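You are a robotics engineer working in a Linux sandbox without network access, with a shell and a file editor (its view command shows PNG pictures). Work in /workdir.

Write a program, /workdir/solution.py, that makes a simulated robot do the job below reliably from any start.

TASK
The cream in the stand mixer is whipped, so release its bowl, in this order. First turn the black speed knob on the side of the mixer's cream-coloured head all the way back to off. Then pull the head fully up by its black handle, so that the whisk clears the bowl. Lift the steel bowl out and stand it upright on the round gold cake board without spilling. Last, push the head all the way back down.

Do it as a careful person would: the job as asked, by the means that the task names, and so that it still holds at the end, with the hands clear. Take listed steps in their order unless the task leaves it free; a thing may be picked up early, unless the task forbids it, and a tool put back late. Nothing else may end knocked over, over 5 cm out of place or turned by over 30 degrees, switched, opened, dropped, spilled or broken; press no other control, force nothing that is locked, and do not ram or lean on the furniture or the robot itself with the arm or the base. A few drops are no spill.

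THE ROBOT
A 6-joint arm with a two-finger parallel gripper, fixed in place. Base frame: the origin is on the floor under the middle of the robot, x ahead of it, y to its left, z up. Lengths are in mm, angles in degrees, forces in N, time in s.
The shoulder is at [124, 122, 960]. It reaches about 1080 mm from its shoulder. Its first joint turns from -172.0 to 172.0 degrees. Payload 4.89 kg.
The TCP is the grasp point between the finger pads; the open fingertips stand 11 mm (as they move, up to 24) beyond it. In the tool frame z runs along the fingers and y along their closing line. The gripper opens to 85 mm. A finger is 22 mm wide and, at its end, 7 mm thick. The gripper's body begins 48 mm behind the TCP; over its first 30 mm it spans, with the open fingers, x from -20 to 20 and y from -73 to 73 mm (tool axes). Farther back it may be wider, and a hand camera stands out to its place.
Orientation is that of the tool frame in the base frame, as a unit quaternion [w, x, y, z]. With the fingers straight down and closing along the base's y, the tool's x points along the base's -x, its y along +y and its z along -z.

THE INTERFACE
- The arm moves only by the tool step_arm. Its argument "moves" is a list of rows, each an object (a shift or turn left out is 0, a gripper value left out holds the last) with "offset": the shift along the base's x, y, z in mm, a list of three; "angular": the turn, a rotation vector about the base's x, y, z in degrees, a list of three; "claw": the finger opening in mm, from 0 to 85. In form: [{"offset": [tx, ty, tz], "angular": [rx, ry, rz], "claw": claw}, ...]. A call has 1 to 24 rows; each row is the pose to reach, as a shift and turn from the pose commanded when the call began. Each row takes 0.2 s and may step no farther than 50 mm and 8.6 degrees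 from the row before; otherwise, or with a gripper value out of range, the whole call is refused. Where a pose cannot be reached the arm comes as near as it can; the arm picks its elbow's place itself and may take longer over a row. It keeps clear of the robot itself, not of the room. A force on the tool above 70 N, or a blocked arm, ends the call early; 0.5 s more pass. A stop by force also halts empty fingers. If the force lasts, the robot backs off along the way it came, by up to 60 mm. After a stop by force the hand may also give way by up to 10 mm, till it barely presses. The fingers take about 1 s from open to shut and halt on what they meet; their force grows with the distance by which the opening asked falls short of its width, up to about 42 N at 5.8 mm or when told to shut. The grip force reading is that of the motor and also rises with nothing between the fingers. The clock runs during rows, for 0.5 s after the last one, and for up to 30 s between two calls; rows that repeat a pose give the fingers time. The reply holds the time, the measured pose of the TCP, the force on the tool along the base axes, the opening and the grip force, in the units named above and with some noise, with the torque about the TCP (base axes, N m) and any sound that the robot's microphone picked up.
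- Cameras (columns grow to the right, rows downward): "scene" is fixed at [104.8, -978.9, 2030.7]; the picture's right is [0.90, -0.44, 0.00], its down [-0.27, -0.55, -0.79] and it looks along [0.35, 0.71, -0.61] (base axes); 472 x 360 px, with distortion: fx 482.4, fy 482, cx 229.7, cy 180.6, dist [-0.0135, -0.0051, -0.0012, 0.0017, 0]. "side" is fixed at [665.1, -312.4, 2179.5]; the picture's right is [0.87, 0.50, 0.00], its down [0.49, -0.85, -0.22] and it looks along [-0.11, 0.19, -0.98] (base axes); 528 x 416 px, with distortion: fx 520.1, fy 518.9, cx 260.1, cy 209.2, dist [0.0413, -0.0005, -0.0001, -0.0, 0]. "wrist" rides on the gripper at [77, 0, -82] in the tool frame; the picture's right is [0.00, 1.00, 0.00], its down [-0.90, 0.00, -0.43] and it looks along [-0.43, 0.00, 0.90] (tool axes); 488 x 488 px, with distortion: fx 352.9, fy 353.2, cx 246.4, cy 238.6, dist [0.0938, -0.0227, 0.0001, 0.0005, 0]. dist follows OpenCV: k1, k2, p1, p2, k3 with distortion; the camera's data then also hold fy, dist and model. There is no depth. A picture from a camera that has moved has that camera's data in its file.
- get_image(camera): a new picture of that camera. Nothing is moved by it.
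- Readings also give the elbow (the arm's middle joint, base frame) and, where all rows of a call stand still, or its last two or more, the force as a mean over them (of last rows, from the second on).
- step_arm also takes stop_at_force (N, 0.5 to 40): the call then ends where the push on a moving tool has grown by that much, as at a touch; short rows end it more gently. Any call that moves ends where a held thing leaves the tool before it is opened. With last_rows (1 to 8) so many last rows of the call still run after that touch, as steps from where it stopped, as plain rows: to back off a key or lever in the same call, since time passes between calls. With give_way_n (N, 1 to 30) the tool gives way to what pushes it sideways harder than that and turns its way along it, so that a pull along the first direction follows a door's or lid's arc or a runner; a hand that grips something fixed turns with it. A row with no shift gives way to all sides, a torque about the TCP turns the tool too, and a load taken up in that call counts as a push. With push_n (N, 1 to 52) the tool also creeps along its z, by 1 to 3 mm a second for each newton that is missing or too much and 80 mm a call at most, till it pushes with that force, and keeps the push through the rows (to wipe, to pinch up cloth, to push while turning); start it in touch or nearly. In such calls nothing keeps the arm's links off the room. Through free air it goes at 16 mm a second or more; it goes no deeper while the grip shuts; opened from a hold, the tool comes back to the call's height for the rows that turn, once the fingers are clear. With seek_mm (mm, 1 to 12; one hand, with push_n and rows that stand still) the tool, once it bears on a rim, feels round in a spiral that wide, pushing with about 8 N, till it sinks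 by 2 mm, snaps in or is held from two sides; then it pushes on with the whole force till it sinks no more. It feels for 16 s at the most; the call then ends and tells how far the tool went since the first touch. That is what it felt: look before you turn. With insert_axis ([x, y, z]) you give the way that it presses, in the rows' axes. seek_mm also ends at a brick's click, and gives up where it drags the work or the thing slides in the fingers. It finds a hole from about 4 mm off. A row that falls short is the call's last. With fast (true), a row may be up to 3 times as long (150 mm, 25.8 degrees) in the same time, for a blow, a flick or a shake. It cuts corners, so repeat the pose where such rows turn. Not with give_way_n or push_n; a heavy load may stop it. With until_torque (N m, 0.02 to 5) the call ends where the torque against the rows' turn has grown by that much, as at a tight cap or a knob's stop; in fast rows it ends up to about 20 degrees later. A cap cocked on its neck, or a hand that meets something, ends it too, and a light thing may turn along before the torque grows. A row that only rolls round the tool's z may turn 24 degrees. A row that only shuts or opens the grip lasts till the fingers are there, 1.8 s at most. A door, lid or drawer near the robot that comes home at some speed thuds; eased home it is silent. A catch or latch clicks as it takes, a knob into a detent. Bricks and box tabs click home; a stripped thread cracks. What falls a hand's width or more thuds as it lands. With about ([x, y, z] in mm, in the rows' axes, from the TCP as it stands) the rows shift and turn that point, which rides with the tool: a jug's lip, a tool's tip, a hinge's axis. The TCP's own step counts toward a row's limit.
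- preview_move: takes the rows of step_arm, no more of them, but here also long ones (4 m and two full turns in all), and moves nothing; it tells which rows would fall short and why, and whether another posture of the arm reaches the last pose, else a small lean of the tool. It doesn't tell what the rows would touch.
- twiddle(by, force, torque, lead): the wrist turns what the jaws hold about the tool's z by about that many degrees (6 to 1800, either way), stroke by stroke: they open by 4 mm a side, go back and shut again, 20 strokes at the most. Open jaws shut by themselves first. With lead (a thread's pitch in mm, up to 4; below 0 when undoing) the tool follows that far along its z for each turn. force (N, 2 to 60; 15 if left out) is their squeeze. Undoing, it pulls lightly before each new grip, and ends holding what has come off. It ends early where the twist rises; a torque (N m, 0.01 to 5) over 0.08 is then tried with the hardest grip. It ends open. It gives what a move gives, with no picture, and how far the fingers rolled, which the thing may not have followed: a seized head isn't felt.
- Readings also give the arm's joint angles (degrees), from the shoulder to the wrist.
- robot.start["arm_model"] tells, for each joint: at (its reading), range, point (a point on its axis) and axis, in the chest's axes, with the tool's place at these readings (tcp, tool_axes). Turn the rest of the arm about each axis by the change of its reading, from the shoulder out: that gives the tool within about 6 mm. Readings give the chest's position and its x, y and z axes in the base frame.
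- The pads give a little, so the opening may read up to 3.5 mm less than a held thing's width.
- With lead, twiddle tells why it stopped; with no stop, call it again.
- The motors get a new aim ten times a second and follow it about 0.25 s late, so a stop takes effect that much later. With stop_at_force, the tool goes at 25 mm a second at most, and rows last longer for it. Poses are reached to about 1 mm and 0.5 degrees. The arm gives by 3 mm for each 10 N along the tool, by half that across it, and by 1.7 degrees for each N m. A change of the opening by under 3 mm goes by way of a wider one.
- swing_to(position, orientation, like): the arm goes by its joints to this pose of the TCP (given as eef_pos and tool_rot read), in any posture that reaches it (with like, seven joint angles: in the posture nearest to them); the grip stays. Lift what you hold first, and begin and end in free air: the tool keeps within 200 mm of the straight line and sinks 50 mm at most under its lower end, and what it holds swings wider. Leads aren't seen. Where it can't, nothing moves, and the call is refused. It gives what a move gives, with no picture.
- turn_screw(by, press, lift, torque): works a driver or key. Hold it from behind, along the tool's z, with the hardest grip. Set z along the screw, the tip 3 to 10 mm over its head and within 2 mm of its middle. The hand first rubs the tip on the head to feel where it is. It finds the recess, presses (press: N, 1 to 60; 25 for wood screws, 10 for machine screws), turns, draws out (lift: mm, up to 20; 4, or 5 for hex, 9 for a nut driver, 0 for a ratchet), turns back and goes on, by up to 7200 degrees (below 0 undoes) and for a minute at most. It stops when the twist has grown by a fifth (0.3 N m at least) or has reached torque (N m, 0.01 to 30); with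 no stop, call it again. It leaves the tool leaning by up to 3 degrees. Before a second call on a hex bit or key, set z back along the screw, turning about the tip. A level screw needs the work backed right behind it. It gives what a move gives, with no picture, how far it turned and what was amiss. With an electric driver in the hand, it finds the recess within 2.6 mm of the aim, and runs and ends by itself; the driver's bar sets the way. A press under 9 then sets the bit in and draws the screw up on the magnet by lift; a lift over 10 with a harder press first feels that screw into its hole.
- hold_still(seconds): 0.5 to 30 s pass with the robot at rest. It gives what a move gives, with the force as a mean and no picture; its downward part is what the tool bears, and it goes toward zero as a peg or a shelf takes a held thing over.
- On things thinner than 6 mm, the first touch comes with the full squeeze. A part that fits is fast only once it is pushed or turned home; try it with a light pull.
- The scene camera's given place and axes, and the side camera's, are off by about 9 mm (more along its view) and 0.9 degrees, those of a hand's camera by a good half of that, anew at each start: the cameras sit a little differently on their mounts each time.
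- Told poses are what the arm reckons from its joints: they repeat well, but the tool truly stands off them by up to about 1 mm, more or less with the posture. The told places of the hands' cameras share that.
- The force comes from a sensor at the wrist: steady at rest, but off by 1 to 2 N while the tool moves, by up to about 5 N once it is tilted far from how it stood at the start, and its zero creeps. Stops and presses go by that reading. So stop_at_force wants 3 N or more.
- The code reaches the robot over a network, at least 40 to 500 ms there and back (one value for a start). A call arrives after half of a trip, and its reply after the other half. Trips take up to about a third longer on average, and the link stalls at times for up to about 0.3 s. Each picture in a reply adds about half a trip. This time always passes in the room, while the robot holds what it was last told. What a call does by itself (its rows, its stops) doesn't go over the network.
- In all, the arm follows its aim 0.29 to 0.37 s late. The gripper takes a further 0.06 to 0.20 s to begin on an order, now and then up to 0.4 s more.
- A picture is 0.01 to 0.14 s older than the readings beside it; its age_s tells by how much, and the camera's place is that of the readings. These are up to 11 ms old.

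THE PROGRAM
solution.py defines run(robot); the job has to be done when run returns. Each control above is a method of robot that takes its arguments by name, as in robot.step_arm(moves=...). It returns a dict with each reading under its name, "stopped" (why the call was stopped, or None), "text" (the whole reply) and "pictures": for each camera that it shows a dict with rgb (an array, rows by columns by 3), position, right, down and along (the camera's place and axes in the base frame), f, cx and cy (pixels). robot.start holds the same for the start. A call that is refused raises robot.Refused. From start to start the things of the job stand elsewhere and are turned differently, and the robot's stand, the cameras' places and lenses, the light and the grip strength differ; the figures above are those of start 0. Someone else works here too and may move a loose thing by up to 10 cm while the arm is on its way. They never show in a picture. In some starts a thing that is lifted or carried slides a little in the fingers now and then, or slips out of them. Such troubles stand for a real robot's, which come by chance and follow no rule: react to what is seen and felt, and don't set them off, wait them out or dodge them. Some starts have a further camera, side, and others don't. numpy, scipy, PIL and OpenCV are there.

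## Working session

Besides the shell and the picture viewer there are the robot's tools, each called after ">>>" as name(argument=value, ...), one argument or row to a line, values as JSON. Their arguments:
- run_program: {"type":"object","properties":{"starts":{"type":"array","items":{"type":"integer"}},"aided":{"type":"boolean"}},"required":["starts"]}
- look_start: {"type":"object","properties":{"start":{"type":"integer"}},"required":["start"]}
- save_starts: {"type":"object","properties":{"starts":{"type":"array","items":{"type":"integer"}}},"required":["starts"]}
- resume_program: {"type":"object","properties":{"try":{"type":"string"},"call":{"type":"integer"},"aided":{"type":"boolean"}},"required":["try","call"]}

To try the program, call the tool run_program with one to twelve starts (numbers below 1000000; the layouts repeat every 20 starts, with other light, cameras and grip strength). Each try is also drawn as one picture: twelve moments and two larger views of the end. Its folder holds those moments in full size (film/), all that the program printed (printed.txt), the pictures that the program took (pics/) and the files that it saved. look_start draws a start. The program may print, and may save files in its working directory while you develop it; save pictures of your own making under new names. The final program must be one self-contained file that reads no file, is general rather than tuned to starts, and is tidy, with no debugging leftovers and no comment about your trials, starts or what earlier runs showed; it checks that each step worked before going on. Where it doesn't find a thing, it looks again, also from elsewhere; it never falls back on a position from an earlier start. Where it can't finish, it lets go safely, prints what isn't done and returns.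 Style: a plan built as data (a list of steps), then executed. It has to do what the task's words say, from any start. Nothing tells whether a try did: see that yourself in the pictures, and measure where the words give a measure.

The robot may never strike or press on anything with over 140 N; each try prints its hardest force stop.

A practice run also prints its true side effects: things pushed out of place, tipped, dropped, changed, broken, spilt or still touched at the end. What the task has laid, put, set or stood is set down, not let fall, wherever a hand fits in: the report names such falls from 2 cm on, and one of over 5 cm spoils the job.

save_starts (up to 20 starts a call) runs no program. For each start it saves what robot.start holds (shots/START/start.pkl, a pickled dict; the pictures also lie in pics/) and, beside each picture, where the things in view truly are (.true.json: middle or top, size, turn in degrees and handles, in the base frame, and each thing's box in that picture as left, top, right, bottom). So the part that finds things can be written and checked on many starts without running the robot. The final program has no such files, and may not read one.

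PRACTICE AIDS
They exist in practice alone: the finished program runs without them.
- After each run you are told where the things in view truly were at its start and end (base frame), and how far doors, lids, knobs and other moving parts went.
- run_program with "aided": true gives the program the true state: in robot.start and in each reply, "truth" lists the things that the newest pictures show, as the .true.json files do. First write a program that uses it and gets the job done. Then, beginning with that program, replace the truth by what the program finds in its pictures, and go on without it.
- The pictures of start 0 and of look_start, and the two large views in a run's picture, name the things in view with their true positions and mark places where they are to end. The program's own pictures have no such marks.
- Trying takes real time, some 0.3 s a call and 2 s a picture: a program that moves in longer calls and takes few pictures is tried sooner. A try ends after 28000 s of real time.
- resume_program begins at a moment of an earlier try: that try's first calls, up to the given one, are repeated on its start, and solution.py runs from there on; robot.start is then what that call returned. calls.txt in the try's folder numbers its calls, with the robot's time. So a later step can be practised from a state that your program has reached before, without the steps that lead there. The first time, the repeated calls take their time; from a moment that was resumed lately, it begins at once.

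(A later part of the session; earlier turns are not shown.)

```bash
cd /workdir; cat dev/src.py
```

```text
"""Release the bowl of a stand mixer: knob off, head up, bowl onto the cake board, head down.

Poses are 4 x 4 matrices; lengths are in mm and angles in degrees. The mixer frame has its
origin on the worktop under the head's hinge, x toward the nose, y toward the knob, z up.
"""
from collections import namedtuple

import cv2
import numpy as np
from scipy.optimize import least_squares
from scipy.spatial.transform import Rotation

X, Y, Z = np.eye(3)

# The things, in the mixer frame.
WORKTOP_HEIGHT = 910.0  # a kitchen's usual height; the true one is measured with the mixer
VENT_CENTRE = np.array([42.0, 0.0, 349.0])
VENT_SLOTS, SLOT_PITCH, SLOT_WIDTH, SLOT_LENGTH = 6, 14.0, 7.0, 79.0
KNOB_ROOT = np.array([50.0, 62.0, 288.0])
KNOB_RADIUS, KNOB_BODY, KNOB_HEIGHT, KNOB_BAR = 14.5, 14.0, 24.5, 5.0
HINGE = np.array([0.0, 0.0, 232.0])
HANDLE_FROM_HINGE = np.array([300.0, 0.0, 56.0])
HEAD_DOWN, HEAD_UP = 0.0, 50.0
SEAT = np.array([205.0, 0.0, 40.0])
PLINTH_FRONT, PLINTH_SIDE = 310.0, 127.0
BOWL_HEIGHT, RIM_RADIUS, WALL_RADIUS = 150.0, 98.0, 96.0
BOARD_RADIUS, BOARD_TOP = 85.0, 3.0

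# The hand.
FINGERTIP_CORNER = np.array([11.0, 0.0, 23.5])
HAND_CAMERA, HAND_CAMERA_PITCH = np.array([77.0, 0.0, -82.0]), 25.5
WRIST_BEHIND_TCP, EASY_REACH = 242.0, 850.0
MAX_ROWS = 24


class Trouble(Exception):
    """A step did not go as meant."""


# ---------------------------------------------------------------- geometry

def shift(offset):
    pose = np.eye(4)
    pose[:3, 3] = offset
    return pose


def turn(rotation_vector):
    pose = np.eye(4)
    pose[:3, :3] = Rotation.from_rotvec(rotation_vector, degrees=True).as_matrix()
    return pose


def facing(z_axis, x_hint):
    """The orientation with this z axis whose x axis is nearest to the hint."""
    z = np.asarray(z_axis, float) / np.linalg.norm(z_axis)
    y = np.cross(z, x_hint)
    y /= np.linalg.norm(y)
    pose = np.eye(4)
    pose[:3, :3] = np.column_stack([np.cross(y, z), y, z])
    return pose


def place(pose, points):
    return np.asarray(points, float) @ pose[:3, :3].T + pose[:3, 3]


def difference(start, goal):
    """The shift and the rotation vector that lead from one pose to another."""
    rotation = Rotation.from_matrix(goal[:3, :3] @ start[:3, :3].T)
    return goal[:3, 3] - start[:3, 3], rotation.as_rotvec(degrees=True)


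def line(start, goal, step, step_angle):
    """Evenly spaced poses from after the start up to the goal."""
    offset, rotation = difference(start, goal)
    count = int(max(np.linalg.norm(offset) / step, np.linalg.norm(rotation) / step_angle)) + 1
    origin = start[:3, 3]
    return [shift(origin + offset * part) @ turn(rotation * part) @ shift(-origin) @ start
            for part in np.linspace(0, 1, count + 1)[1:]]


def sweep(start, goal, step):
    """Evenly spaced values from after the start up to the goal."""
    return np.linspace(start, goal, int(abs(goal - start) / step) + 2)[1:]


def heading(angle):
    return np.array([np.cos(np.radians(angle)), np.sin(np.radians(angle)), 0.0])


def at_height(point, height):
    return np.array([point[0], point[1], height])


def apart(a, b):
    return np.hypot(a[0] - b[0], a[1] - b[1])


# ---------------------------------------------------------------- tool poses, in the mixer frame

def viewpoint(eye, target, camera_side=X):
    """The pose that puts the hand camera at the eye, looking at the target."""
    camera = shift(eye) @ facing(np.subtract(target, eye), camera_side)
    return camera @ turn(HAND_CAMERA_PITCH * Y) @ shift(-HAND_CAMERA)


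def knob_pose(twist, clear=0.0):
    """Fingers slanting down onto the knob, turned about its axis toward off by the twist."""
    slant = turn(42 * X) @ facing(-Y, Z)
    return (shift(KNOB_ROOT + (3.5 + clear) * Y) @ turn(twist * Y) @ slant
            @ shift(-FINGERTIP_CORNER))


def head_frame(angle):
    """The frame at the middle of the head's handle, with the head raised by the angle."""
    return shift(HINGE) @ turn(-angle * Y) @ shift(HANDLE_FROM_HINGE)


def handle_pose(angle, clear=0.0):
    """Fingers above and below the handle's bar, which may roll a little between them."""
    return (head_frame(angle) @ turn((angle / 2 - 20) * Y) @ facing(-X, -Y)
            @ shift(-(9 + clear) * Z))


def rim_pose(foot, bearing, clear=0.0):
    """Fingers astride the rim at this bearing from the bowl's axis, leaning along the rim."""
    return (shift(foot) @ turn((bearing + 90) * Z) @ shift([0, -WALL_RADIUS, BOWL_HEIGHT - 14])
            @ turn(20 * Y) @ facing(-Z, X) @ shift(-clear * Z))


HOME = shift([400, -20, 480]) @ facing([-0.45, 0, -1], X)
VENT_VIEWS = [viewpoint([200, 100, 520], VENT_CENTRE, [0.3, 1, 0]),
              viewpoint([290, 0, 525], VENT_CENTRE + 60 * X),
              viewpoint([175, -40, 535], VENT_CENTRE, -Y)]
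ABOVE_KNOB = shift([130, 140, 420]) @ facing([-0.35, -0.45, -0.8], -Y)
BEFORE_NOSE = shift([380, 30, 420]) @ facing([-1, 0, -0.9], -Y)


# ---------------------------------------------------------------- seeing

class View:
    """A picture, with its camera placed in a chosen frame."""

    def __init__(self, picture, frame=np.eye(4), mount_error=np.zeros(6)):
        camera = shift(picture["position"])
        camera[:3, :3] = Rotation.from_matrix(
            np.column_stack([picture["right"], picture["down"], picture["along"]])).as_matrix()
        camera = camera @ shift(mount_error[:3]) @ turn(mount_error[3:])
        self.picture = picture
        self.to_camera = np.linalg.inv(camera) @ frame
        self.eye = np.linalg.inv(self.to_camera)[:3, 3]

    def project(self, points):
        """Pixels of the points; NaN for those far outside the lens's field."""
        lens = self.picture
        k1, k2, p1, p2, k3 = lens.get("dist", np.zeros(5))
        local = place(self.to_camera, points)
        depth = np.where(local[..., 2] > 1, local[..., 2], np.nan)
        u, v = local[..., 0] / depth, local[..., 1] / depth
        r2 = u * u + v * v
        gain = np.where(r2 < 1.5, 1 + r2 * (k1 + r2 * (k2 + r2 * k3)), np.nan)
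        u, v = (u * gain + 2 * p1 * u * v + p2 * (r2 + 2 * u * u),
                v * gain + 2 * p2 * u * v + p1 * (r2 + 2 * v * v))
        return np.stack([lens["cx"] + lens["f"] * u,
                         lens["cy"] + lens.get("fy", lens["f"]) * v], axis=-1)

    def sample(self, points):
        """Colours at a grid of points; NaN where the picture doesn't show them."""
        pixels = np.nan_to_num(self.project(points), nan=-10).astype(np.float32)
        return cv2.remap(np.float32(self.picture["rgb"]), pixels, None, cv2.INTER_LINEAR,
                         borderValue=(np.nan,) * 3)


def plane_grid(pose, half_size, spacing):
    """A square grid of points in the pose's xy plane; columns run along its x."""
    ticks = spacing * np.arange(-round(half_size / spacing), round(half_size / spacing) + 1)
    columns, rows = np.meshgrid(ticks, ticks)
    return place(pose, np.stack([columns, rows, np.zeros_like(rows)], axis=-1))


def blur(image, sigma):
    return cv2.GaussianBlur(np.float32(image), (0, 0), sigma)


def brightness(colours):
    return np.log(colours.mean(axis=-1) + 10)


def yellowness(colours):
    red, green, blue = np.moveaxis(colours, -1, 0)
    return (np.minimum(red, green) - blue) / (np.maximum(red, green) + 20)


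def local_contrast(grey, sigma):
    """The picture's detail, freed of slow changes in light and of glare."""
    seen = np.isfinite(grey)
    filled = np.where(seen, grey, 0)
    detail = np.where(seen, filled - blur(filled, sigma) / (blur(seen, sigma) + 1e-3), 0)
    return np.float32(detail / np.sqrt(blur(detail ** 2, sigma) + 6.0 ** 2))


def peak(scores):
    """The highest score, and how far (px) it lies from the middle."""
    _, score, _, where = cv2.minMaxLoc(scores)
    return score, np.array(where) - (np.array(scores.shape[::-1]) - 1) / 2


def best_match(image, pattern):
    """The peak of the pattern's correlation with an image of about unit contrast."""
    image, pattern = np.float32(image), np.float32(pattern - pattern.mean())
    window = np.full(pattern.shape, 1 / pattern.size, np.float32)
    mean, square, product = (cv2.matchTemplate(a, b, cv2.TM_CCORR) for a, b in (
        (image, window), (image ** 2, window), (image, window * pattern / pattern.std())))
    return peak(product / np.sqrt(np.maximum(square - mean ** 2, 0.05)))


def vent_pattern(spacing):
    """The vent slots on the head's top, as local_contrast shows them."""
    x, y, _ = np.moveaxis(plane_grid(np.eye(4), 80, spacing), -1, 0)
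    centres = SLOT_PITCH * (np.arange(VENT_SLOTS) - (VENT_SLOTS - 1) / 2)
    across = SLOT_WIDTH / 2 - np.abs(x[..., None] - centres).min(axis=-1)
    inside = np.minimum(across, SLOT_LENGTH / 2 - np.abs(y))
    grey = 200 - 150 * np.clip(inside / spacing + 0.5, 0, 1)
    margin = round(33 / spacing)
    return local_contrast(blur(grey, 1), 8 / spacing)[margin:-margin, margin:-margin]


def spot_vents(view, guess, half_size, turns, spacing):
    """Search a level plane round the guessed pose of the vents; gives a score and their pose."""
    pattern, found = vent_pattern(spacing), []
    for angle in turns:
        plane = guess @ turn(angle * Z)
        grey = view.sample(plane_grid(plane, half_size, spacing)).mean(axis=-1)
        score, offset = best_match(local_contrast(grey, 8 / spacing), pattern)
        found.append((score, plane @ shift([*(offset * spacing), 0])))
    return max(found, key=lambda entry: entry[0])


VENT_MARKS = np.array([[x, y, 0.0] for x in (-35, 35) for y in (-35, 35)])


def vent_pixels(view, vents, spacing=0.5):
    """Where VENT_MARKS lie in the picture, to a fraction of a pixel; None if not seen well."""
    pattern = vent_pattern(spacing)
    image = local_contrast(view.sample(plane_grid(vents, 70, spacing)).mean(axis=-1), 8 / spacing)
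    pattern_middle, image_middle = (len(pattern) - 1) / 2, (len(image) - 1) / 2
    warp = np.eye(3, dtype=np.float32)
    warp[:2, 2] = image_middle - pattern_middle
    try:
        score, warp = cv2.findTransformECC(
            pattern, image, warp, cv2.MOTION_HOMOGRAPHY,
            (cv2.TERM_CRITERIA_COUNT | cv2.TERM_CRITERIA_EPS, 60, 1e-5), None, 5)
    except cv2.error:
        return None
    if score < 0.85:
        return None
    marks = cv2.perspectiveTransform(VENT_MARKS[None, :, :2] / spacing + pattern_middle, warp)[0]
    marks = np.column_stack([(marks - image_middle) * spacing, np.zeros(len(marks))])
    return view.project(place(vents, marks))


def fit_mixer(sightings, guess):
    """The mixer frame and the hand camera's mount error that best explain the vent sightings."""
    def frame(values):
        return guess @ shift(values[:3]) @ turn(values[3] * Z)

    def misfit(values):
        errors = [View(picture, frame(values), values[4:]).project(VENT_CENTRE + VENT_MARKS) - pixels
                  for picture, pixels in sightings]
        return np.concatenate([np.ravel(errors) / 0.3, values[4:7] / 4, values[7:] / 0.5])

    fit = least_squares(misfit, np.zeros(10))
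    return frame(fit.x), fit.x[4:], 0.3 * np.sqrt(np.mean(fit.fun ** 2))


def knob_angle(view, spacing=0.5):
    """How far the knob is turned from off, by the outline of its bar; None if not seen."""
    face = shift(KNOB_ROOT + KNOB_HEIGHT * Y) @ facing(Y, X)
    grey = view.sample(plane_grid(face, 23, spacing)).mean(axis=-1)
    if not np.isfinite(grey).all():
        return None
    dark, light = np.percentile(grey, [15, 70])
    image = np.clip((blur(grey, 1) - dark) / (light - dark + 1), 0, 1)
    eye, half = place(np.linalg.inv(face), view.eye), round(19 / spacing)

    def paint(canvas, points, shade):
        flat = eye[:2] + (points[:, :2] - eye[:2]) * eye[2] / (eye[2] - points[:, 2:])
        hull = cv2.convexHull(np.int32(np.round((flat / spacing + half) * 16)))
        cv2.fillConvexPoly(canvas, hull, shade, cv2.LINE_AA, 4)

    def box(xs, ys, zs):
        return np.array([[x, y, z] for x in xs for y in ys for z in zs], float)

    body = np.array([at_height(KNOB_RADIUS * heading(angle), z) for angle in range(0, 360, 10)
                     for z in (-KNOB_HEIGHT, KNOB_BODY - KNOB_HEIGHT)])
    bar = box([-KNOB_BAR / 2, KNOB_BAR / 2], [-KNOB_RADIUS, KNOB_RADIUS], [KNOB_BODY - KNOB_HEIGHT, 0])
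    pointer = box([-1, 1], [-14, -6], [0.5])
    scores = {}
    for angle in range(-15, 136):
        canvas = np.full((2 * half + 1,) * 2, 255, np.uint8)
        paint(canvas, body, 0)
        paint(canvas, place(turn(-angle * Z), bar), 0)
        paint(canvas, place(turn(-angle * Z), pointer), 255)
        scores[angle] = best_match(image, blur(canvas, 1))[0]
    angle = max(scores, key=scores.get)
    return angle if scores[angle] > 0.7 else None


def head_angle(view, near):
    """How far the head is raised, by its black handle against the nose; None if not seen."""
    angles = near + np.arange(-7, 7, 0.1)
    stripes = np.array([[0, y, z] for z in (-9, -3.5, 0, 3.5, 9) for y in range(-24, 25, 4)])
    shades = brightness(view.sample(np.array([place(head_frame(a), stripes) for a in angles])))
    shades = shades.reshape(len(angles), 5, -1)
    contrast = np.minimum(shades[:, 0], shades[:, 4]) - shades[:, 1:4].mean(axis=1)
    contrast = np.nan_to_num(contrast).mean(axis=1)
    best = contrast.argmax()
    if contrast[best] < 0.4:
        return None
    crest = (contrast > 0.7 * contrast[best]) & (np.abs(angles - angles[best]) < 2)
    return angles[crest].mean()


Circle = namedtuple("Circle", "score centre")


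def find_circle(views, guess, half_size, radius, edges, spacing=1.5):
    """The best level circle near the guess; its score is the share of it that shows an edge.

    edges gives, for a picture's colours and a ring's inward directions, pairs to correlate.
    """
    x, y, _ = np.moveaxis(plane_grid(np.eye(4), radius + 6, spacing), -1, 0)
    ring = np.exp(-0.5 * (np.hypot(x, y) - radius) ** 2)
    ring /= ring.sum() * len(views)
    grid = plane_grid(shift(guess), half_size + radius + 6, spacing)
    score, offset = peak(sum(
        cv2.matchTemplate(np.float32(seen), np.float32(ring * wanted), cv2.TM_CCORR)
        for view in views for seen, wanted in edges(view.sample(grid), np.arctan2(-y, -x))))
    return Circle(score, guess + np.append(offset * spacing, 0))


def gold_edges(colours, inward):
    """Edges that get yellower toward the inside."""
    down, right = np.nan_to_num(np.gradient(blur(yellowness(colours), 1.2)))
    size = np.sqrt(right ** 2 + down ** 2 + 0.025 ** 2)
    return (right / size, np.cos(inward)), (down / size, np.sin(inward))


def steel_edges(colours, inward):
    """Steps and thin lines in brightness, of either sign."""
    down, right = np.nan_to_num(np.gradient(blur(brightness(colours), 0.6)))
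    size = blur(right ** 2 + down ** 2, 0.9) + 0.02 ** 2
    return ((blur(right ** 2 - down ** 2, 0.9) / size, np.cos(2 * inward)),
            (blur(2 * right * down, 0.9) / size, np.sin(2 * inward)))


def find_board(views, guess, half_size):
< truncated lines 360-420 >
...             offset, rotation = difference(self.frame @ self.aim, self.frame @ pose)
                rows.append({"offset": offset.tolist(), "angular": rotation.tolist()})
                if claw is not None:
                    rows[-1]["claw"] = claw
            self.reading = self.robot.step_arm(moves=rows, **stops)
            reason = self.reading["stopped"]
            if not reason and "out of reach" in self.reading["text"]:
                reason = "a pose is out of reach"
            self.aim = self.pose if reason else batch[-1]
            if reason:
                return reason
        return None

    def move(self, *goals, step=35.0, step_angle=7.0, **options):
        """Go straight from goal to goal; any stop on the way is trouble."""
        poses = [self.aim]
        for goal in goals:
            poses += line(poses[-1], goal, step, step_angle)
        reason = self.follow(poses[1:], **options)
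        if reason:
            raise Trouble(f"the arm stopped on its way ({reason})")

    def approach(self, goal):
        """Bring the open fingers up to a thing, slowly and stopping at any touch."""
        self.aim = self.pose
        self.move(goal, step=5.0, stop_at_force=8)

    def grip(self, opening):
        self.follow([self.aim], claw=opening)

    def back_off(self, distance):
        self.move(self.aim @ shift(-distance * Z), step=15.0)

    def bears(self):
        """The downward force on the resting tool."""
        self.reading = self.robot.hold_still(seconds=0.6)
        return -self.force[2]

    def picture(self, camera="wrist"):
        return self.robot.get_image(camera=camera)["pictures"][camera]

    def look(self):
        return View(self.picture(), self.frame, self.mount_error)


# ---------------------------------------------------------------- the job

class Job:
    """The actions and checks of the plan, and what has been seen so far."""

    def __init__(self, robot):
        self.robot = robot
        self.arm = Arm(robot)
        self.mixer_found = False
        self.knob = None
        self.head = HEAD_DOWN
        self.bowl = SEAT
        self.board = None
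        self.unladen = None  # what the empty hand bears; set only while the bowl is held

    # Finding the mixer

    def lookout(self, target):
        """A pose high over the robot's own place from which the hand camera sees the target."""
        shoulder = self.arm.shoulder
        toward = heading(np.degrees(np.arctan2(*(target - shoulder)[1::-1])))
        eye = shoulder + np.clip(apart(target, shoulder) - 430, 230, 400) * toward + 580 * Z
        return viewpoint(eye, target - 100 * toward, -toward)

    def mixer_candidates(self):
        """Likely poses of the vents: from the fixed cameras first, then from looks around."""
        level = WORKTOP_HEIGHT + VENT_CENTRE[2]

        def spot(pictures):
            found = [spot_vents(View(picture), shift([650, 0, level]), 750, range(0, 180, 9), 2.5)
                     for picture in pictures]
            return [vents for score, vents in sorted(found, key=lambda entry: -entry[0])
                    if score > 0.5]

        fixed = [camera for camera in self.robot.start["pictures"] if camera != "wrist"]
        yield from spot([self.robot.start["pictures"][camera] for camera in fixed])
        for bearing in (-25, 10, 45):
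            self.arm.move(self.lookout(at_height(800 * heading(bearing), level)), claw=85)
            yield from spot([self.arm.picture(camera) for camera in ["wrist"] + fixed])

    def sight_vents(self, guess, half_size, turns):
        """The vents' pose, and a sighting of them, from where the hand is; None if not seen."""
        view = self.arm.look()
        _, vents = spot_vents(view, guess, half_size, turns, 1.5)
        pixels = vent_pixels(view, vents)
        return None if pixels is None else (vents, (view.picture, pixels))

    def locate_mixer(self):
        arm = self.arm
        arm.work_in(np.eye(4))
        for vents in self.mixer_candidates():
            if vents[:3, 0] @ (arm.shoulder - vents[:3, 3]) < 0:
                vents = vents @ turn(180 * Z)
            arm.move(self.lookout(vents[:3, 3]), claw=85)
            seen = self.sight_vents(vents, 120, range(-10, 11, 2))
            if seen:
                break
        else:
            raise Trouble("the mixer is not to be seen")
        arm.work_in(seen[0] @ shift(-VENT_CENTRE))
        sightings = [seen[1]]
        for pose in VENT_VIEWS:
            arm.move(pose)
            seen = self.sight_vents(shift(VENT_CENTRE), 90, range(-4, 5, 2))
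            if seen:
                sightings.append(seen[1])
        frame, mount_error, misfit = fit_mixer(sightings, arm.frame)
        self.mixer_found = len(sightings) >= 3 and misfit < 0.7
        if self.mixer_found:
            arm.work_in(frame)
            arm.mount_error = mount_error

    def mixer_is_known(self):
        return self.mixer_found

    # The speed knob

    def read_knob(self):
        for twist, clear in ((20, 105), (10, 90), (28, 115)):
            self.arm.move(knob_pose(twist, clear), claw=55)
            self.knob = knob_angle(self.arm.look())
            if self.knob is not None:
                return
        raise Trouble("the knob's setting is not to be seen")

    def switch_off(self):
        """Turn in short strokes, with a grip so light that it slips at the knob's stop."""
        arm = self.arm
        arm.move(ABOVE_KNOB, claw=55)
        self.read_knob()
        due = max(self.knob, 0) + 8
        strokes = int(np.ceil(due / 28))
        for _ in range(strokes):
            arm.move(knob_pose(0, 35))
            arm.approach(knob_pose(0))
            arm.grip(27)
            if not 27.5 < arm.opening < 36:
                raise Trouble("the fingers missed the knob")
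            arm.follow([knob_pose(twist) for twist in sweep(0, due / strokes, 2)], until_torque=0.6)
            arm.grip(55)
            arm.move(shift(35 * Y) @ arm.aim, step=15.0)

    def knob_is_off(self):
        self.read_knob()
        self.arm.move(ABOVE_KNOB)
        return abs(self.knob) <= 5

    # The head

    def read_head(self):
        """Measure the head's angle, looking along its arc from where it was last."""
        others = sorted(np.linspace(HEAD_DOWN, HEAD_UP, 6), key=lambda a: abs(a - self.head))
        for near in [self.head] + others:
            self.arm.move(handle_pose(near, 55), claw=45)
            angle = head_angle(self.arm.look(), near)
            if angle is not None:
                self.head = angle
                return
        raise Trouble("the head's handle is not to be seen")

    def swing_head(self, goal):
        """Lead the head by its handle along its arc, and ease it against the stop."""
        arm = self.arm
        way = 1 if goal == HEAD_UP else -1
        self.read_head()
        arm.approach(handle_pose(self.head))
        arm.grip(0)
        if not 6 < arm.opening < 16:
            raise Trouble("the fingers missed the head's handle")
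        nearly = goal - way * min(2.5, way * (goal - self.head))
        if not arm.follow([handle_pose(angle) for angle in sweep(self.head, nearly, 2.2)]):
            arm.follow([handle_pose(angle) for angle in sweep(nearly, goal + 2 * way, 0.2)],
                       stop_at_force=8)
        x, _, z = place(arm.pose, 9 * Z) - HINGE
        self.head = np.degrees(np.arctan2(z, x) - np.arctan2(*HANDLE_FROM_HINGE[::-2]))
        arm.grip(45)
        arm.back_off(30)

    def raise_head(self):
        self.arm.move(BEFORE_NOSE)
        self.swing_head(HEAD_UP)

    def lower_head(self):
        self.arm.move(HOME, handle_pose(self.head, 100))
        self.swing_head(HEAD_DOWN)

    def head_is_up(self):
        self.read_head()
        return abs(self.head - HEAD_UP) < 1

    def head_is_down(self):
        self.read_head()
        return abs(self.head - HEAD_DOWN) < 1

    # The bowl and the cake board

    def survey_bowl(self):
        """Find the bowl, looking round where it was last; gives the views that show it."""
        for guess in (self.bowl, self.bowl - 120 * Y, self.bowl + 120 * X):
            views = []
            for bearing in (-35, 0):
                eye = at_height(guess + 280 * heading(bearing), 400)
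                self.arm.move(viewpoint(eye, at_height(guess, 90)), claw=85)
                views.append(self.arm.look())
            bowl = find_bowl(views, guess, 170)
            if bowl.score > 0.5:
                self.bowl = bowl.centre
                return views
        raise Trouble("the bowl is not to be seen standing upright")

    def survey_board(self):
        """Find the board on the worktop, beginning where it was last or beside the mixer."""
        spots = [np.array([280.0, side, 0]) for side in (-330, -200, -480)]
        for spot in ([] if self.board is None else [self.board]) + spots:
            self.arm.move(viewpoint(at_height(spot + [190, 70, 0], 430), spot), claw=85)
            board = find_board([self.arm.look()], spot, 280)
            if board.score > 0.4:
                self.board = board.centre
                return
        raise Trouble("the cake board is not to be seen")

    def grip_bearing(self, foot):
        """Where to hold the rim: away from the whisk, and turned toward the robot if far off."""
        for bearing in range(-80, 1, 10):
            wrist = rim_pose(foot, bearing, WRIST_BEHIND_TCP)[:3, 3]
            if np.linalg.norm(wrist - self.arm.shoulder) < EASY_REACH:
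                break
        return bearing

    def carrying_pose(self, point, floor):
        """The pose that holds the bowl over the point, just clear of that floor."""
        foot = at_height(point, floor + 24)
        return rim_pose(foot, self.grip_bearing(foot))

    def take_bowl(self):
        arm = self.arm
        bearing = self.grip_bearing(self.bowl)
        arm.move(rim_pose(self.bowl, bearing, 65), claw=35)
        arm.approach(rim_pose(self.bowl, bearing))
        unladen = arm.bears()
        arm.grip(0)
        if not 1.5 < arm.opening < 9:
            raise Trouble("the fingers missed the bowl's rim")
        self.unladen = unladen
        self.carry(self.carrying_pose(self.bowl, self.bowl[2]), step=3.0)

    def carry(self, *goals, step=12.0):
        arm = self.arm
        try:
            arm.move(*goals, step=step, step_angle=3.0)
        finally:
            self.bowl = place(arm.pose @ np.linalg.inv(rim_pose(np.zeros(3), 0)), np.zeros(3))
        if arm.opening < 1.5 or arm.bears() - self.unladen < 3:
            raise Trouble("the hand no longer bears the bowl")

    def carry_to(self, point):
        """Carry the bowl low: just over the plinth while near it, else just over the worktop."""
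        def floor(spot):
            return SEAT[2] if over_plinth(spot, margin=RIM_RADIUS) else BOARD_TOP

        start, goals = self.bowl, []
        spots = [start + (point - start) * part
                 for part in np.append(0, sweep(0, 1, 12 / (apart(point, start) + 1)))]
        for here, there in zip(spots, spots[1:]):
            if floor(here) != floor(there):
                edge = there if floor(there) < floor(here) else here
                goals += [self.carrying_pose(edge, floor(spot)) for spot in (here, there)]
        self.carry(*goals, self.carrying_pose(point, floor(point)))

    def sight_board(self):
        """Hold the bowl short of the board, where the hand camera sees past it, and look."""
        for offset in ([25, 170, 0], [90, 170, 0], [25, 280, 0], [-20, 60, 0]):
            spot = np.clip(self.board + offset, [SEAT[0], -np.inf, 0], [390, -40, 0])
            self.carry_to(spot)
            board = find_board([self.arm.look()], self.board, 160)
            if board.score > 0.3:
                self.board = board.centre
                return
        raise Trouble("the cake board is not to be seen")

    def set_down(self):
        """Lower the bowl until what is under it takes its weight, then let go."""
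        arm = self.arm
        lowest = shift(-(self.bowl[2] + 12) * Z) @ arm.aim
        arm.follow(line(arm.aim, lowest, 1.5, 1.0), stop_at_force=5)
        for _ in range(6):
            if arm.bears() - self.unladen < 1.5:
                break
            arm.follow(line(arm.aim, shift(-2.5 * Z) @ arm.aim, 1.5, 1.0))
        self.unladen = None
        arm.grip(35)
        arm.back_off(70)

    def move_bowl(self):
        self.arm.move(HOME, claw=85)
        if self.board is None:
            self.survey_board()
        self.survey_bowl()
        self.take_bowl()
        for _ in range(3):
            self.sight_board()
            self.carry_to(self.board)
            under = find_board([self.arm.look()], self.board, 130)
            if under.score > 0.06 and apart(under.centre, self.board) < 15:
                break
        self.set_down()

    def bowl_is_on_board(self):
        views = self.survey_bowl()
        board = find_board(views, self.bowl, 130)
        if board.score < 0.12:
            return False
        self.board = board.centre
        return apart(self.bowl, self.board) < 25

    # Leaving

    def withdraw(self):
        self.arm.move(BEFORE_NOSE, HOME, claw=85)

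    def hand_is_clear(self):
        return np.linalg.norm(difference(self.arm.pose, HOME)[0]) < 20

    def let_go(self):
        """After trouble: set down what is held, open the fingers and draw back."""
        arm = self.arm
        if self.unladen is not None and arm.opening > 1.5:
            self.set_down()
        else:
            self.unladen = None
            arm.grip(min(85, arm.opening + 30))
            arm.back_off(60)


Step = namedtuple("Step", "name action check tries")

PLAN = [
    Step("find the mixer", Job.locate_mixer, Job.mixer_is_known, 3),
    Step("turn the speed knob to off", Job.switch_off, Job.knob_is_off, 4),
    Step("pull the head fully up", Job.raise_head, Job.head_is_up, 3),
    Step("stand the bowl on the cake board", Job.move_bowl, Job.bowl_is_on_board, 6),
    Step("push the head all the way down", Job.lower_head, Job.head_is_down, 3),
    Step("take the hand clear", Job.withdraw, Job.hand_is_clear, 2),
]


def carry_out(step, job):
    """Try the step until its check holds; tells whether it did."""
    for _ in range(step.tries):
        try:
            step.action(job)
            if step.check(job):
                return True
            print(f"{step.name}: the check does not hold yet")
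        except (Trouble, job.robot.Refused) as trouble:
            print(f"{step.name}: {trouble}")
            try:
                job.let_go()
            except (Trouble, job.robot.Refused) as further:
                print(f"letting go: {further}")
    return False


def run(robot):
    job = Job(robot)
    for index, step in enumerate(PLAN):
        if not carry_out(step, job):
            print("Not done:", "; ".join(later.name for later in PLAN[index:]))
            return
        print("Done:", step.name)
```

```bash
cd /workdir; cat dev/mock.py; echo ------; cat dev/kin.py; echo -----; cat dev/u.py; echo ----; cat dev/show.sh; ls; ls runs
```

```text
import sys,inspect,collections
import u,kin,src
from src import *
class Mock:
    class Refused(Exception):pass
    def __init__(s,n,db):
        s.start=u.start(n);s.k=kin.Kin(s.start);s.q=s.k.q0;s.O=u.origin(n);s.w=85
        s.M=np.eye(4);s.M[:3,:3]=u.RM;s.M[:3,3]=s.O+[0,0,910]
        s.board=place(np.linalg.inv(s.M),u.truth(n)['cake board']['centre'])+db;s.board[1]=min(s.board[1],-225);s.board[0]=min(s.board[0],375);s.board[2]=3
        s.p,s.R=s.k.fk(s.q)[:2];s.knob=40;s.job=None;s.n=n;s.t=0
    def rd(s,st=None):
        x,y,z,w=Rotation.from_matrix(s.R).as_quat()
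        held=s.job.unladen is not None and not s.down
        return dict(stopped=st,text='',eef_pos=s.p.copy(),tool_rot=[w,x,y,z],wrist_force=[0,0,-8 if held else 0],gripper_width=s.w)
    down=False
    def hold_still(s,seconds):return s.rd()
    def get_image(s,camera):return dict(pictures=s.start['pictures'])
    def step_arm(s,moves,**kw):
        names=[f.function for f in inspect.stack(0) if f.filename.endswith('src.py') and f.function not in('follow','move','carry','approach','back_off','grip','carry_out','run','carry_to')]
        tag=names[0];p0,R0=s.p,s.R;st=None;s.down=tag=='set_down';s.t+=.2*len(moves)+.8
        for m in moves:
            p=p0+m['offset'];R=Rotation.from_rotvec(m['angular'],degrees=True).as_matrix()@R0
            assert np.linalg.norm(p-s.p)<50 and Rotation.from_matrix(R@s.R.T).magnitude()<np.radians(8.6)
            if tag=='set_down' and p[2]<1050:st='force';break
            s.p,s.R=p,R
            if 'claw' in m:s.w=max(m['claw'],{'switch_off':30,'swing_head':11,'take_bowl':3.6}.get(tag,0))
            s.q,e=s.k.ik(p,R,s.q)
            S=s.k.spheres(s.q);g=[(*(p+R@[0,y*(s.w/2+22),z]),20,6) for y in(-1,1) for z in(-35,-60)]+[(*(p+R@[0,0,-90]),40,6)]
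            S=np.r_[S,g];C=(S[:,:3]-s.O)@u.RM;out={}
            def box(C,lo,hi):return np.linalg.norm(np.maximum(0,np.maximum(np.array(lo)-C,C-np.array(hi))),axis=1)-S[:,3]
            for nme,(lo,hi) in kin.BOX.items():out[nme]=box(C,lo,hi)
            H=(C-[0,0,1142])@turn(-s.job.head*Y)[:3,:3]
            if tag!='swing_head':
                out['head']=box(H,[-20,-62,0],[275,62,118])
                out['beater']=np.hypot(np.maximum(0,np.hypot(H[:,0]-205,H[:,1])-np.interp(H[:,2],[-180,-150,-80],[30,50,60])),np.maximum(0,np.maximum(-180-H[:,2],H[:,2])))-S[:,3]
            L=LOG[tag]
            def lo(k,v):
                if k not in L or v<L[k][0]:L[k]=(round(float(v)),s.n)
            for k,d in out.items():lo(k,d.min())
            lo('-err',-e);lo('elbow',s.q[2]);lo('q0',s.q[0]);lo('lim',np.minimum(s.q-s.k.rng[:,0],s.k.rng[:,1]-s.q)[[0,1,3,4,5]].min());lo('q4',min(s.q[4],180-s.q[4]));lo('fold',164-s.q[2])
        if 'until_torque' in kw:s.knob=0
        return s.rd(st)
LOG=collections.defaultdict(dict)
def go(n,db):
    r=Mock(n,db);j=r.job=Job(r)
    src.spot_vents=lambda v,g,*a:(1,np.linalg.inv(j.arm.frame)@r.M@shift(VENT_CENTRE))
    src.vent_pixels=lambda *a:1
    src.fit_mixer=lambda *a:(r.M,np.zeros(6),0)
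    src.knob_angle=lambda v:r.knob
    src.head_angle=lambda v,near:float(np.clip(j.head,0,50))
    src.find_bowl=lambda v,g,h:Circle(1,j.bowl if j.bowl is SEAT else at_height(j.bowl,3))
    src.find_board=lambda v,g,h:Circle(1,r.board)
    for st in PLAN: assert carry_out(st,j),st
    return r.t
for n in range(20): t=go(n,np.zeros(3))
for n in (4,5,9,11,19,7,10):
    for db in ([-70,-70,0],[70,-70,0],[70,70,0],[-70,70,0]): go(n,np.array(db))
print(t)
for k,L in LOG.items():print(k,{a:b for a,b in L.items() if b[0]<{'-err':-1,'elbow':35,'q0':-65,'lim':25,'q4':30,'fold':15}.get(a,60)})
------
import numpy as np
from scipy.spatial.transform import Rotation as Rot
from u import *
class Kin:
    def __init__(s,st):
        m=st['arm_model'];k=[0,1,3,4,5,6]
        s.q0=np.array(m['at'])[k];s.rng=np.array(m['range'])[k]
        c=np.array(st['chest position'])
        s.p=np.array(m['point'])[k]+c;s.a=np.array(m['axis'])[k];s.a/=np.linalg.norm(s.a,axis=1,keepdims=True)
        s.tcp=np.array(m['tcp'])+c;s.R=Rot.from_matrix(np.array(m['tool_axes']).T).as_matrix()
    def fk(s,q):
        R=np.eye(3);t=np.zeros(3);P=[];A=[]
        for i in range(6):
            p=R@s.p[i]+t;a=R@s.a[i];P.append(p);A.append(a)
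            r=Rot.from_rotvec(a*np.radians(q[i]-s.q0[i])).as_matrix()
            R=r@R;t=r@(t-p)+p
        return R@s.tcp+t,R@s.R,np.array(P),np.array(A)
    def ik(s,p,R,q,n=40):
        q=np.array(q,float)
        for i in range(n):
            t,r,P,A=s.fk(q)
            e=np.r_[p-t,300*Rot.from_matrix(R@r.T).as_rotvec()]
            if np.linalg.norm(e)<0.3 or i>25:break
            J=np.r_[np.cross(A,t-P).T,300*A.T]
            dq=np.degrees(J.T@np.linalg.solve(J@J.T+25*np.eye(6),e))
            dq*=min(1,3/np.abs(dq).max())
            q=np.clip(q+dq,s.rng[:,0],s.rng[:,1])
        return q,np.linalg.norm(e)
    def follow(s,q,p,R):
        p0,R0,_,_=s.fk(q);rv=Rot.from_matrix(R@R0.T).as_rotvec()
        n=int(max(np.linalg.norm(p-p0)/30,np.degrees(np.linalg.norm(rv))/5))+1
        out=[];emax=0
        for i in range(1,n+1):
            q,e=s.ik(p0+(p-p0)*i/n,Rot.from_rotvec(rv*i/n).as_matrix()@R0,q);out.append(q);emax=max(e,emax)
        return out,emax
    def spheres(s,q):
        t,R,P,A=s.fk(q);S=[]
        def cap(a,b,r,name):
            for f in np.linspace(0,1,max(2,int(np.linalg.norm(b-a)/20)+1)):S.append((*(a+(b-a)*f),r,name))
        cap(P[1],P[2]+A[1]*131,58,0);cap(P[2],P[2]+A[1]*140,62,0)
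        cap(P[2],P[3],45,1);cap(P[3]+A[3]*15,P[4],45,2)
        w=t-R[:,2]*242
        cap(P[4]-(w-P[4])*0.2,w,45,3);cap(w-R[:,2]*20,t-R[:,2]*110,45,4)
        cap(t+R@[77,0,-82],t+R@[60,0,-100],25,5)
        return np.array(S)
def toolR(z,x):
    z=np.array(z,float);z/=np.linalg.norm(z);x=np.array(x,float);x-=z*(x@z);x/=np.linalg.norm(x)
    return np.c_[x,np.cross(z,x),z]
BOX={'mw':([-110,300,910],[245,800,1185]),'shelf':([-170,-1200,1325],[85,-218,1560]),'wall':([-400,-2000,0],[-168,2000,3000]),'counter':([-170,-2000,0],[460,2000,910])}
def clear(k,q,O,extra={}):
    S=k.spheres(q);C=(S[:,:3]-O)@RM;out={}
    for n,(lo,hi) in {**BOX,**extra}.items():
        d=np.linalg.norm(np.maximum(0,np.maximum(lo-C,C-hi)),axis=1)-S[:,3];out[n]=(int(d.min()),int(S[d.argmin(),4]))
    return out
def camview(pos,target,side):
    """tool pose (mixer frame) for a camera at pos looking at target, camera displaced toward side"""
    a=np.array(target,float)-pos;Rc=toolR(a,side)
    R=Rc@Rot.from_rotvec([0,np.radians(25.5),0]).as_matrix()
    return np.array(pos)-R@[77,0,-82],R
def check(seq,starts=(0,1,7,10,18),extra={}):
    for s in starts:
        st=start(s);k=Kin(st);O=origin(s);q=k.q0;print('start',s)
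        for name,p,R in seq:
            qs,e=k.follow(q,RM@p+O,RM@R);q=qs[-1]
            cs=[clear(k,x,O,extra) for x in qs]
            print('  ',name,np.round(p),q.round(),'err %.0f'%e,{n:min(c[n] for c in cs) for n in cs[0] if min(c[n] for c in cs)[0]<80})
-----
import pickle, json, glob, numpy as np, cv2
from PIL import Image, ImageDraw
def truth(s):
    T={}
    for f in glob.glob(f'/workdir/shots/{s}/pics/*.true.json'):
        for t in json.load(open(f))['things']: T[t['name']]=t
    return T
def start(s): return pickle.load(open(f'/workdir/shots/{s}/start.pkl','rb'))
RM=np.array([[-1,1,0],[-1,-1,0],[0,0,2**.5]]).T/2**.5   # columns: forward, knob side, up
def origin(s):
    p=np.array(truth(s)['stand mixer head']['pivot']);p[2]=0;return p
def loadpic(path):
    c=json.load(open(path.replace('.png','.json')))
    c={k:(np.array(v) if isinstance(v,list) else v) for k,v in c.items()}
    c['rgb']=np.array(Image.open(path).convert('RGB'));return c
def K(c): return np.array([[c['f'],0,c['cx']],[0,c['fy'],c['cy']],[0,0,1]])
def ray(c,px):
    n=cv2.undistortPoints(np.array(px,float).reshape(-1,1,2),K(c),np.array(c['dist'],float)).reshape(-1,2)
    d=n[:,:1]*c['right']+n[:,1:]*c['down']+c['along'];return d/np.linalg.norm(d,axis=1,keepdims=True)
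def proj(c,P):
    P=np.array(P,float).reshape(-1,3)-c['position']
    Q=np.stack([P@c['right'],P@c['down'],P@c['along']],1)
    return cv2.projectPoints(Q,np.zeros(3),np.zeros(3),K(c),np.array(c['dist'],float))[0].reshape(-1,2)
def tri(rays):
    A=np.zeros((3,3));b=np.zeros(3)
    for o,d in rays:
        M=np.eye(3)-np.outer(d,d);A+=M;b+=M@o
    p=np.linalg.solve(A,b)
    return p,[round(float(np.linalg.norm(np.cross(p-o,d))),1) for o,d in rays]
def ortho(c,O,z,xr=(-250,650),yr=(-800,800),sc=0.6):
    xs=np.arange(xr[0],xr[1],1/sc);ys=np.arange(yr[0],yr[1],1/sc)
    Y,X=np.meshgrid(ys,xs)
    P=np.stack([X,Y,np.full_like(X,z)],-1).reshape(-1,3)@RM.T+O
    px=proj(c,P).reshape(X.shape+(2,)).astype(np.float32)
    return cv2.remap(c['rgb'],px[...,0],px[...,1],cv2.INTER_LINEAR)
def montage(ims,cols,path):
    ims=[Image.fromarray(i) if isinstance(i,np.ndarray) else (Image.open(i) if isinstance(i,str) else i) for i in ims]
    w=max(i.width for i in ims);h=max(i.height for i in ims)
    M=Image.new('RGB',(w*cols,h*((len(ims)+cols-1)//cols)))
    for i,im in enumerate(ims): M.paste(im,(i%cols*w,i//cols*h))
    M.save(path)
----
d=$(ls -d /workdir/runs/* | tail -1); grep -v '   truth' $d/printed.txt | sed -e 's/None {}//; s/  */ /g' | cut -c1-${1:-200}
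cd /workdir/dev; python3 -c "
from u import *
f=[x for x in sorted(glob.glob('$d/pics/*.png')) if '/000_' not in x][-8:];print([x.split('/')[-1] for x in f])
montage(f,4,'../pics/o.png')"
dev
pics
runs
shots
solution.py
start0
summ.py
002_start10
003_start10
004_start10
005_start10
```

```bash
cd /workdir; sed -n 355,425p dev/src.py; cat runs/005_start10/printed.txt | cut -c1-260 | head -80; ls runs/005_start10 runs/005_start10/pics
```

```text
            (blur(2 * right * down, 0.9) / size, np.sin(2 * inward)))


def find_board(views, guess, half_size):
    return find_circle(views, at_height(guess, BOARD_TOP), half_size, BOARD_RADIUS, gold_edges)


def over_plinth(point, margin=0.0):
    return point[0] < PLINTH_FRONT + margin and abs(point[1]) < PLINTH_SIDE + margin


def find_bowl(views, guess, half_size):
    """The middle of the bowl's foot, found by its rim, on the mixer or on the worktop."""
    found = [Circle(0.0, guess)]
    for floor, on_mixer in ((SEAT[2], True), (BOARD_TOP, False)):
        rim = find_circle(views, at_height(guess, floor + BOWL_HEIGHT), half_size, RIM_RADIUS,
                          steel_edges)
        if over_plinth(rim.centre) == on_mixer:
            found.append(Circle(rim.score, at_height(rim.centre, floor)))
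    return max(found, key=lambda circle: circle.score)


# ---------------------------------------------------------------- moving

class Arm:
    """The robot, with poses and forces given in a frame of choice."""

    def __init__(self, robot):
        self.robot = robot
        self.reading = robot.start
        self.frame = np.eye(4)
        self.mount_error = np.zeros(6)
        self.aim = self.pose

    def work_in(self, frame):
        self.aim = np.linalg.inv(frame) @ self.frame @ self.aim
        self.frame = frame

    @property
    def pose(self):
        w, x, y, z = self.reading["tool_rot"]
        rotation = Rotation.from_quat([x, y, z, w]).as_rotvec(degrees=True)
        return np.linalg.inv(self.frame) @ shift(self.reading["eef_pos"]) @ turn(rotation)

    @property
    def force(self):
        return self.frame[:3, :3].T @ self.reading["wrist_force"]

    @property
    def opening(self):
        return self.reading["gripper_width"]

    @property
    def shoulder(self):
        """Where the first joint's axis meets the shoulder's height."""
        start = self.robot.start
        point = np.add(start["chest position"], start["arm_model"]["point"][0])
        return place(np.linalg.inv(self.frame), point)

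    def follow(self, poses, claw=None, **stops):
        """Pass through the poses; gives the reason if the arm stopped before the last."""
        for first in range(0, len(poses), MAX_ROWS):
            batch, rows = poses[first:first + MAX_ROWS], []
            for pose in batch:
                offset, rotation = difference(self.frame @ self.aim, self.frame @ pose)
                rows.append({"offset": offset.tolist(), "angular": rotation.tolist()})
                if claw is not None:
                    rows[-1]["claw"] = claw
            self.reading = self.robot.step_arm(moves=rows, **stops)
            reason = self.reading["stopped"]
            if not reason and "out of reach" in self.reading["text"]:
 t 103.1 p [ 221.7  -93.6 1116.1] dp [0.1 0.5 0.1] dr [ 0.1 -0.   0.1] F [ 0.5 -0.8 -8.6] T [-0.68 -0.03 -0.01] w 3.6 24.8 q [-27.  -4.   0. 105. 121.  93.   7.] None {}
       [('bowl', ([206.0, 17.0, 1051.0], 3, -136.0))]
 t 106.0 p [ 314.3 -159.  1116.3] dp [-0.3  0.   0.3] dr [ 0.2 -0.   0.2] F [ 0.6 -0.1 -8.7] T [-0.79 -0.03  0.03] w 3.6 24.7 q [-14.  -8.   0. 108. 119.  97.  19.] None {}
       [('bowl', ([300.0, -48.0, 1051.0], 3, -136.0))]
 t 110.2 p [ 318.6 -340.9 1115.8] dp [-0.2 -0.2 -0.2] dr [-0.1 -0.2 -0. ] F [-0.4 -0.1 -8.2] T [-0.7  -0.37  0.06] w 3.6 25.0 q [ -0.  10.   0.  90. 119.  95.  14.] None {}
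       [('bowl', ([267.0, -242.0, 1050.0], 3, -116.0)), ('bowl', ([285.0, -620.0, 944.0], 0, 135.0))]
 t 112.6 p [ 319.  -340.2 1071.2] dp [0.2 0.5 0.2] dr [-0.1 -0.2 -0. ] F [ 0.4 -0.2 -7.9] T [-0.62 -0.37  0.02] w 3.6 24.5 q [ -0.  12.   0.  95. 126.  95.  14.] None {}
       [('bowl', ([268.0, -241.0, 1005.0], 3, -116.0)), ('bowl', ([285.0, -620.0, 944.0], 0, 135.0))]
 t 117.2 p [ 318.3 -340.7 1051.9] dp [-0.4  0.  10.9] dr [ 0.6  0.1 -0. ] F [ 0.4  0.4 -7.1] T [-0.57 -0.25  0.06] w 3.6 24.3 q [  0.  13.   0.  96. 128.  96.  14.] stopped in row 17: the force on the tool changed by as much as was asked; the commanded pose no
      >> ["stopped in row 17: the force on the tool changed by as much as was asked; the commanded pose now lies on the row's line, as far along as the tool got"]
       [('bowl', ([267.0, -241.0, 988.0], 2, -116.0)), ('bowl', ([285.0, -620.0, 944.0], 0, 135.0))]
grip t 119.4 p [ 318.4 -340.5 1052. ] dp [0.1 0.2 0.1] dr [-0.4  0.1 -0.1] F [ 0.9 -0.1  0. ] T [ 0.01  0.14 -0.01] w 34.8 0.0 q [ -0.  12.   0.  97. 129.  95.  14.] None {}
      >> ['mean force: [-0.63, 0.53, -1.47]']
       [('bowl', ([267.0, -243.0, 988.0], 0, -116.0)), ('bowl', ([285.0, -620.0, 944.0], 0, 135.0))]
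 t 120.8 p [ 339.9 -328.6 1117.6] dp [ 0.7  0.8 -0.2] dr [-0.4  0.1 -0.1] F [ 0.5 -0.4 -0.2] T [0.09 0.09 0.  ] w 34.8 0.1 q [  0.   7.   0.  93. 120.  96.  15.] None {}
       [('bowl', ([267.0, -243.0, 988.0], 0, -116.0)), ('bowl', ([285.0, -620.0, 944.0], 0, 135.0))]
 t 123.3 p [ 361.2 -259.4 1250.5] dp [0.5 0.1 0.3] dr [-0.6  0.5 -0.1] F [-0.4  0.5 -0.6] T [-0.06 -0.02  0.01] w 84.9 0.0 q [-5.  8.  0. 67. 76. 91. 40.] None {}
       [('bowl', ([267.0, -243.0, 988.0], 0, -116.0))]
 t 125.9 p [ 326.9  -76.2 1142.2] dp [0.5 0.7 0.1] dr [-0.6  0.1  0.1] F [ 0.1 -0.4  1.1] T [-0.   -0.06  0.01] w 84.9 0.0 q [-13.  -6.   0.  99.  94. 115.  29.] None {}
       [('bowl', ([267.0, -243.0, 988.0], 0, -116.0))]
 t 128.2 p [ 345.8   15.8 1109.3] dp [ 0.3 -0.   0.6] dr [-0.3  0.3  0.3] F [ 0.9 -1.2  0.5] T [ 0.16  0.05 -0.03] w 84.9 0.1 q [-42. -33.   0. 128. 121.  86.   5.] None {}
       [('bowl', ([267.0, -243.0, 988.0], 0, -116.0))]
runs/005_start10:
calls.txt
film
film.png
pics
printed.txt
solution.py

runs/005_start10/pics:
100_wrist.json
100_wrist.png
103_wrist.json
103_wrist.png
105_wrist.json
105_wrist.png
108_wrist.json
108_wrist.png
111_wrist.json
111_wrist.png
113_wrist.json
113_wrist.png
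116_wrist.json
116_wrist.png
118_wrist.json
118_wrist.png
```

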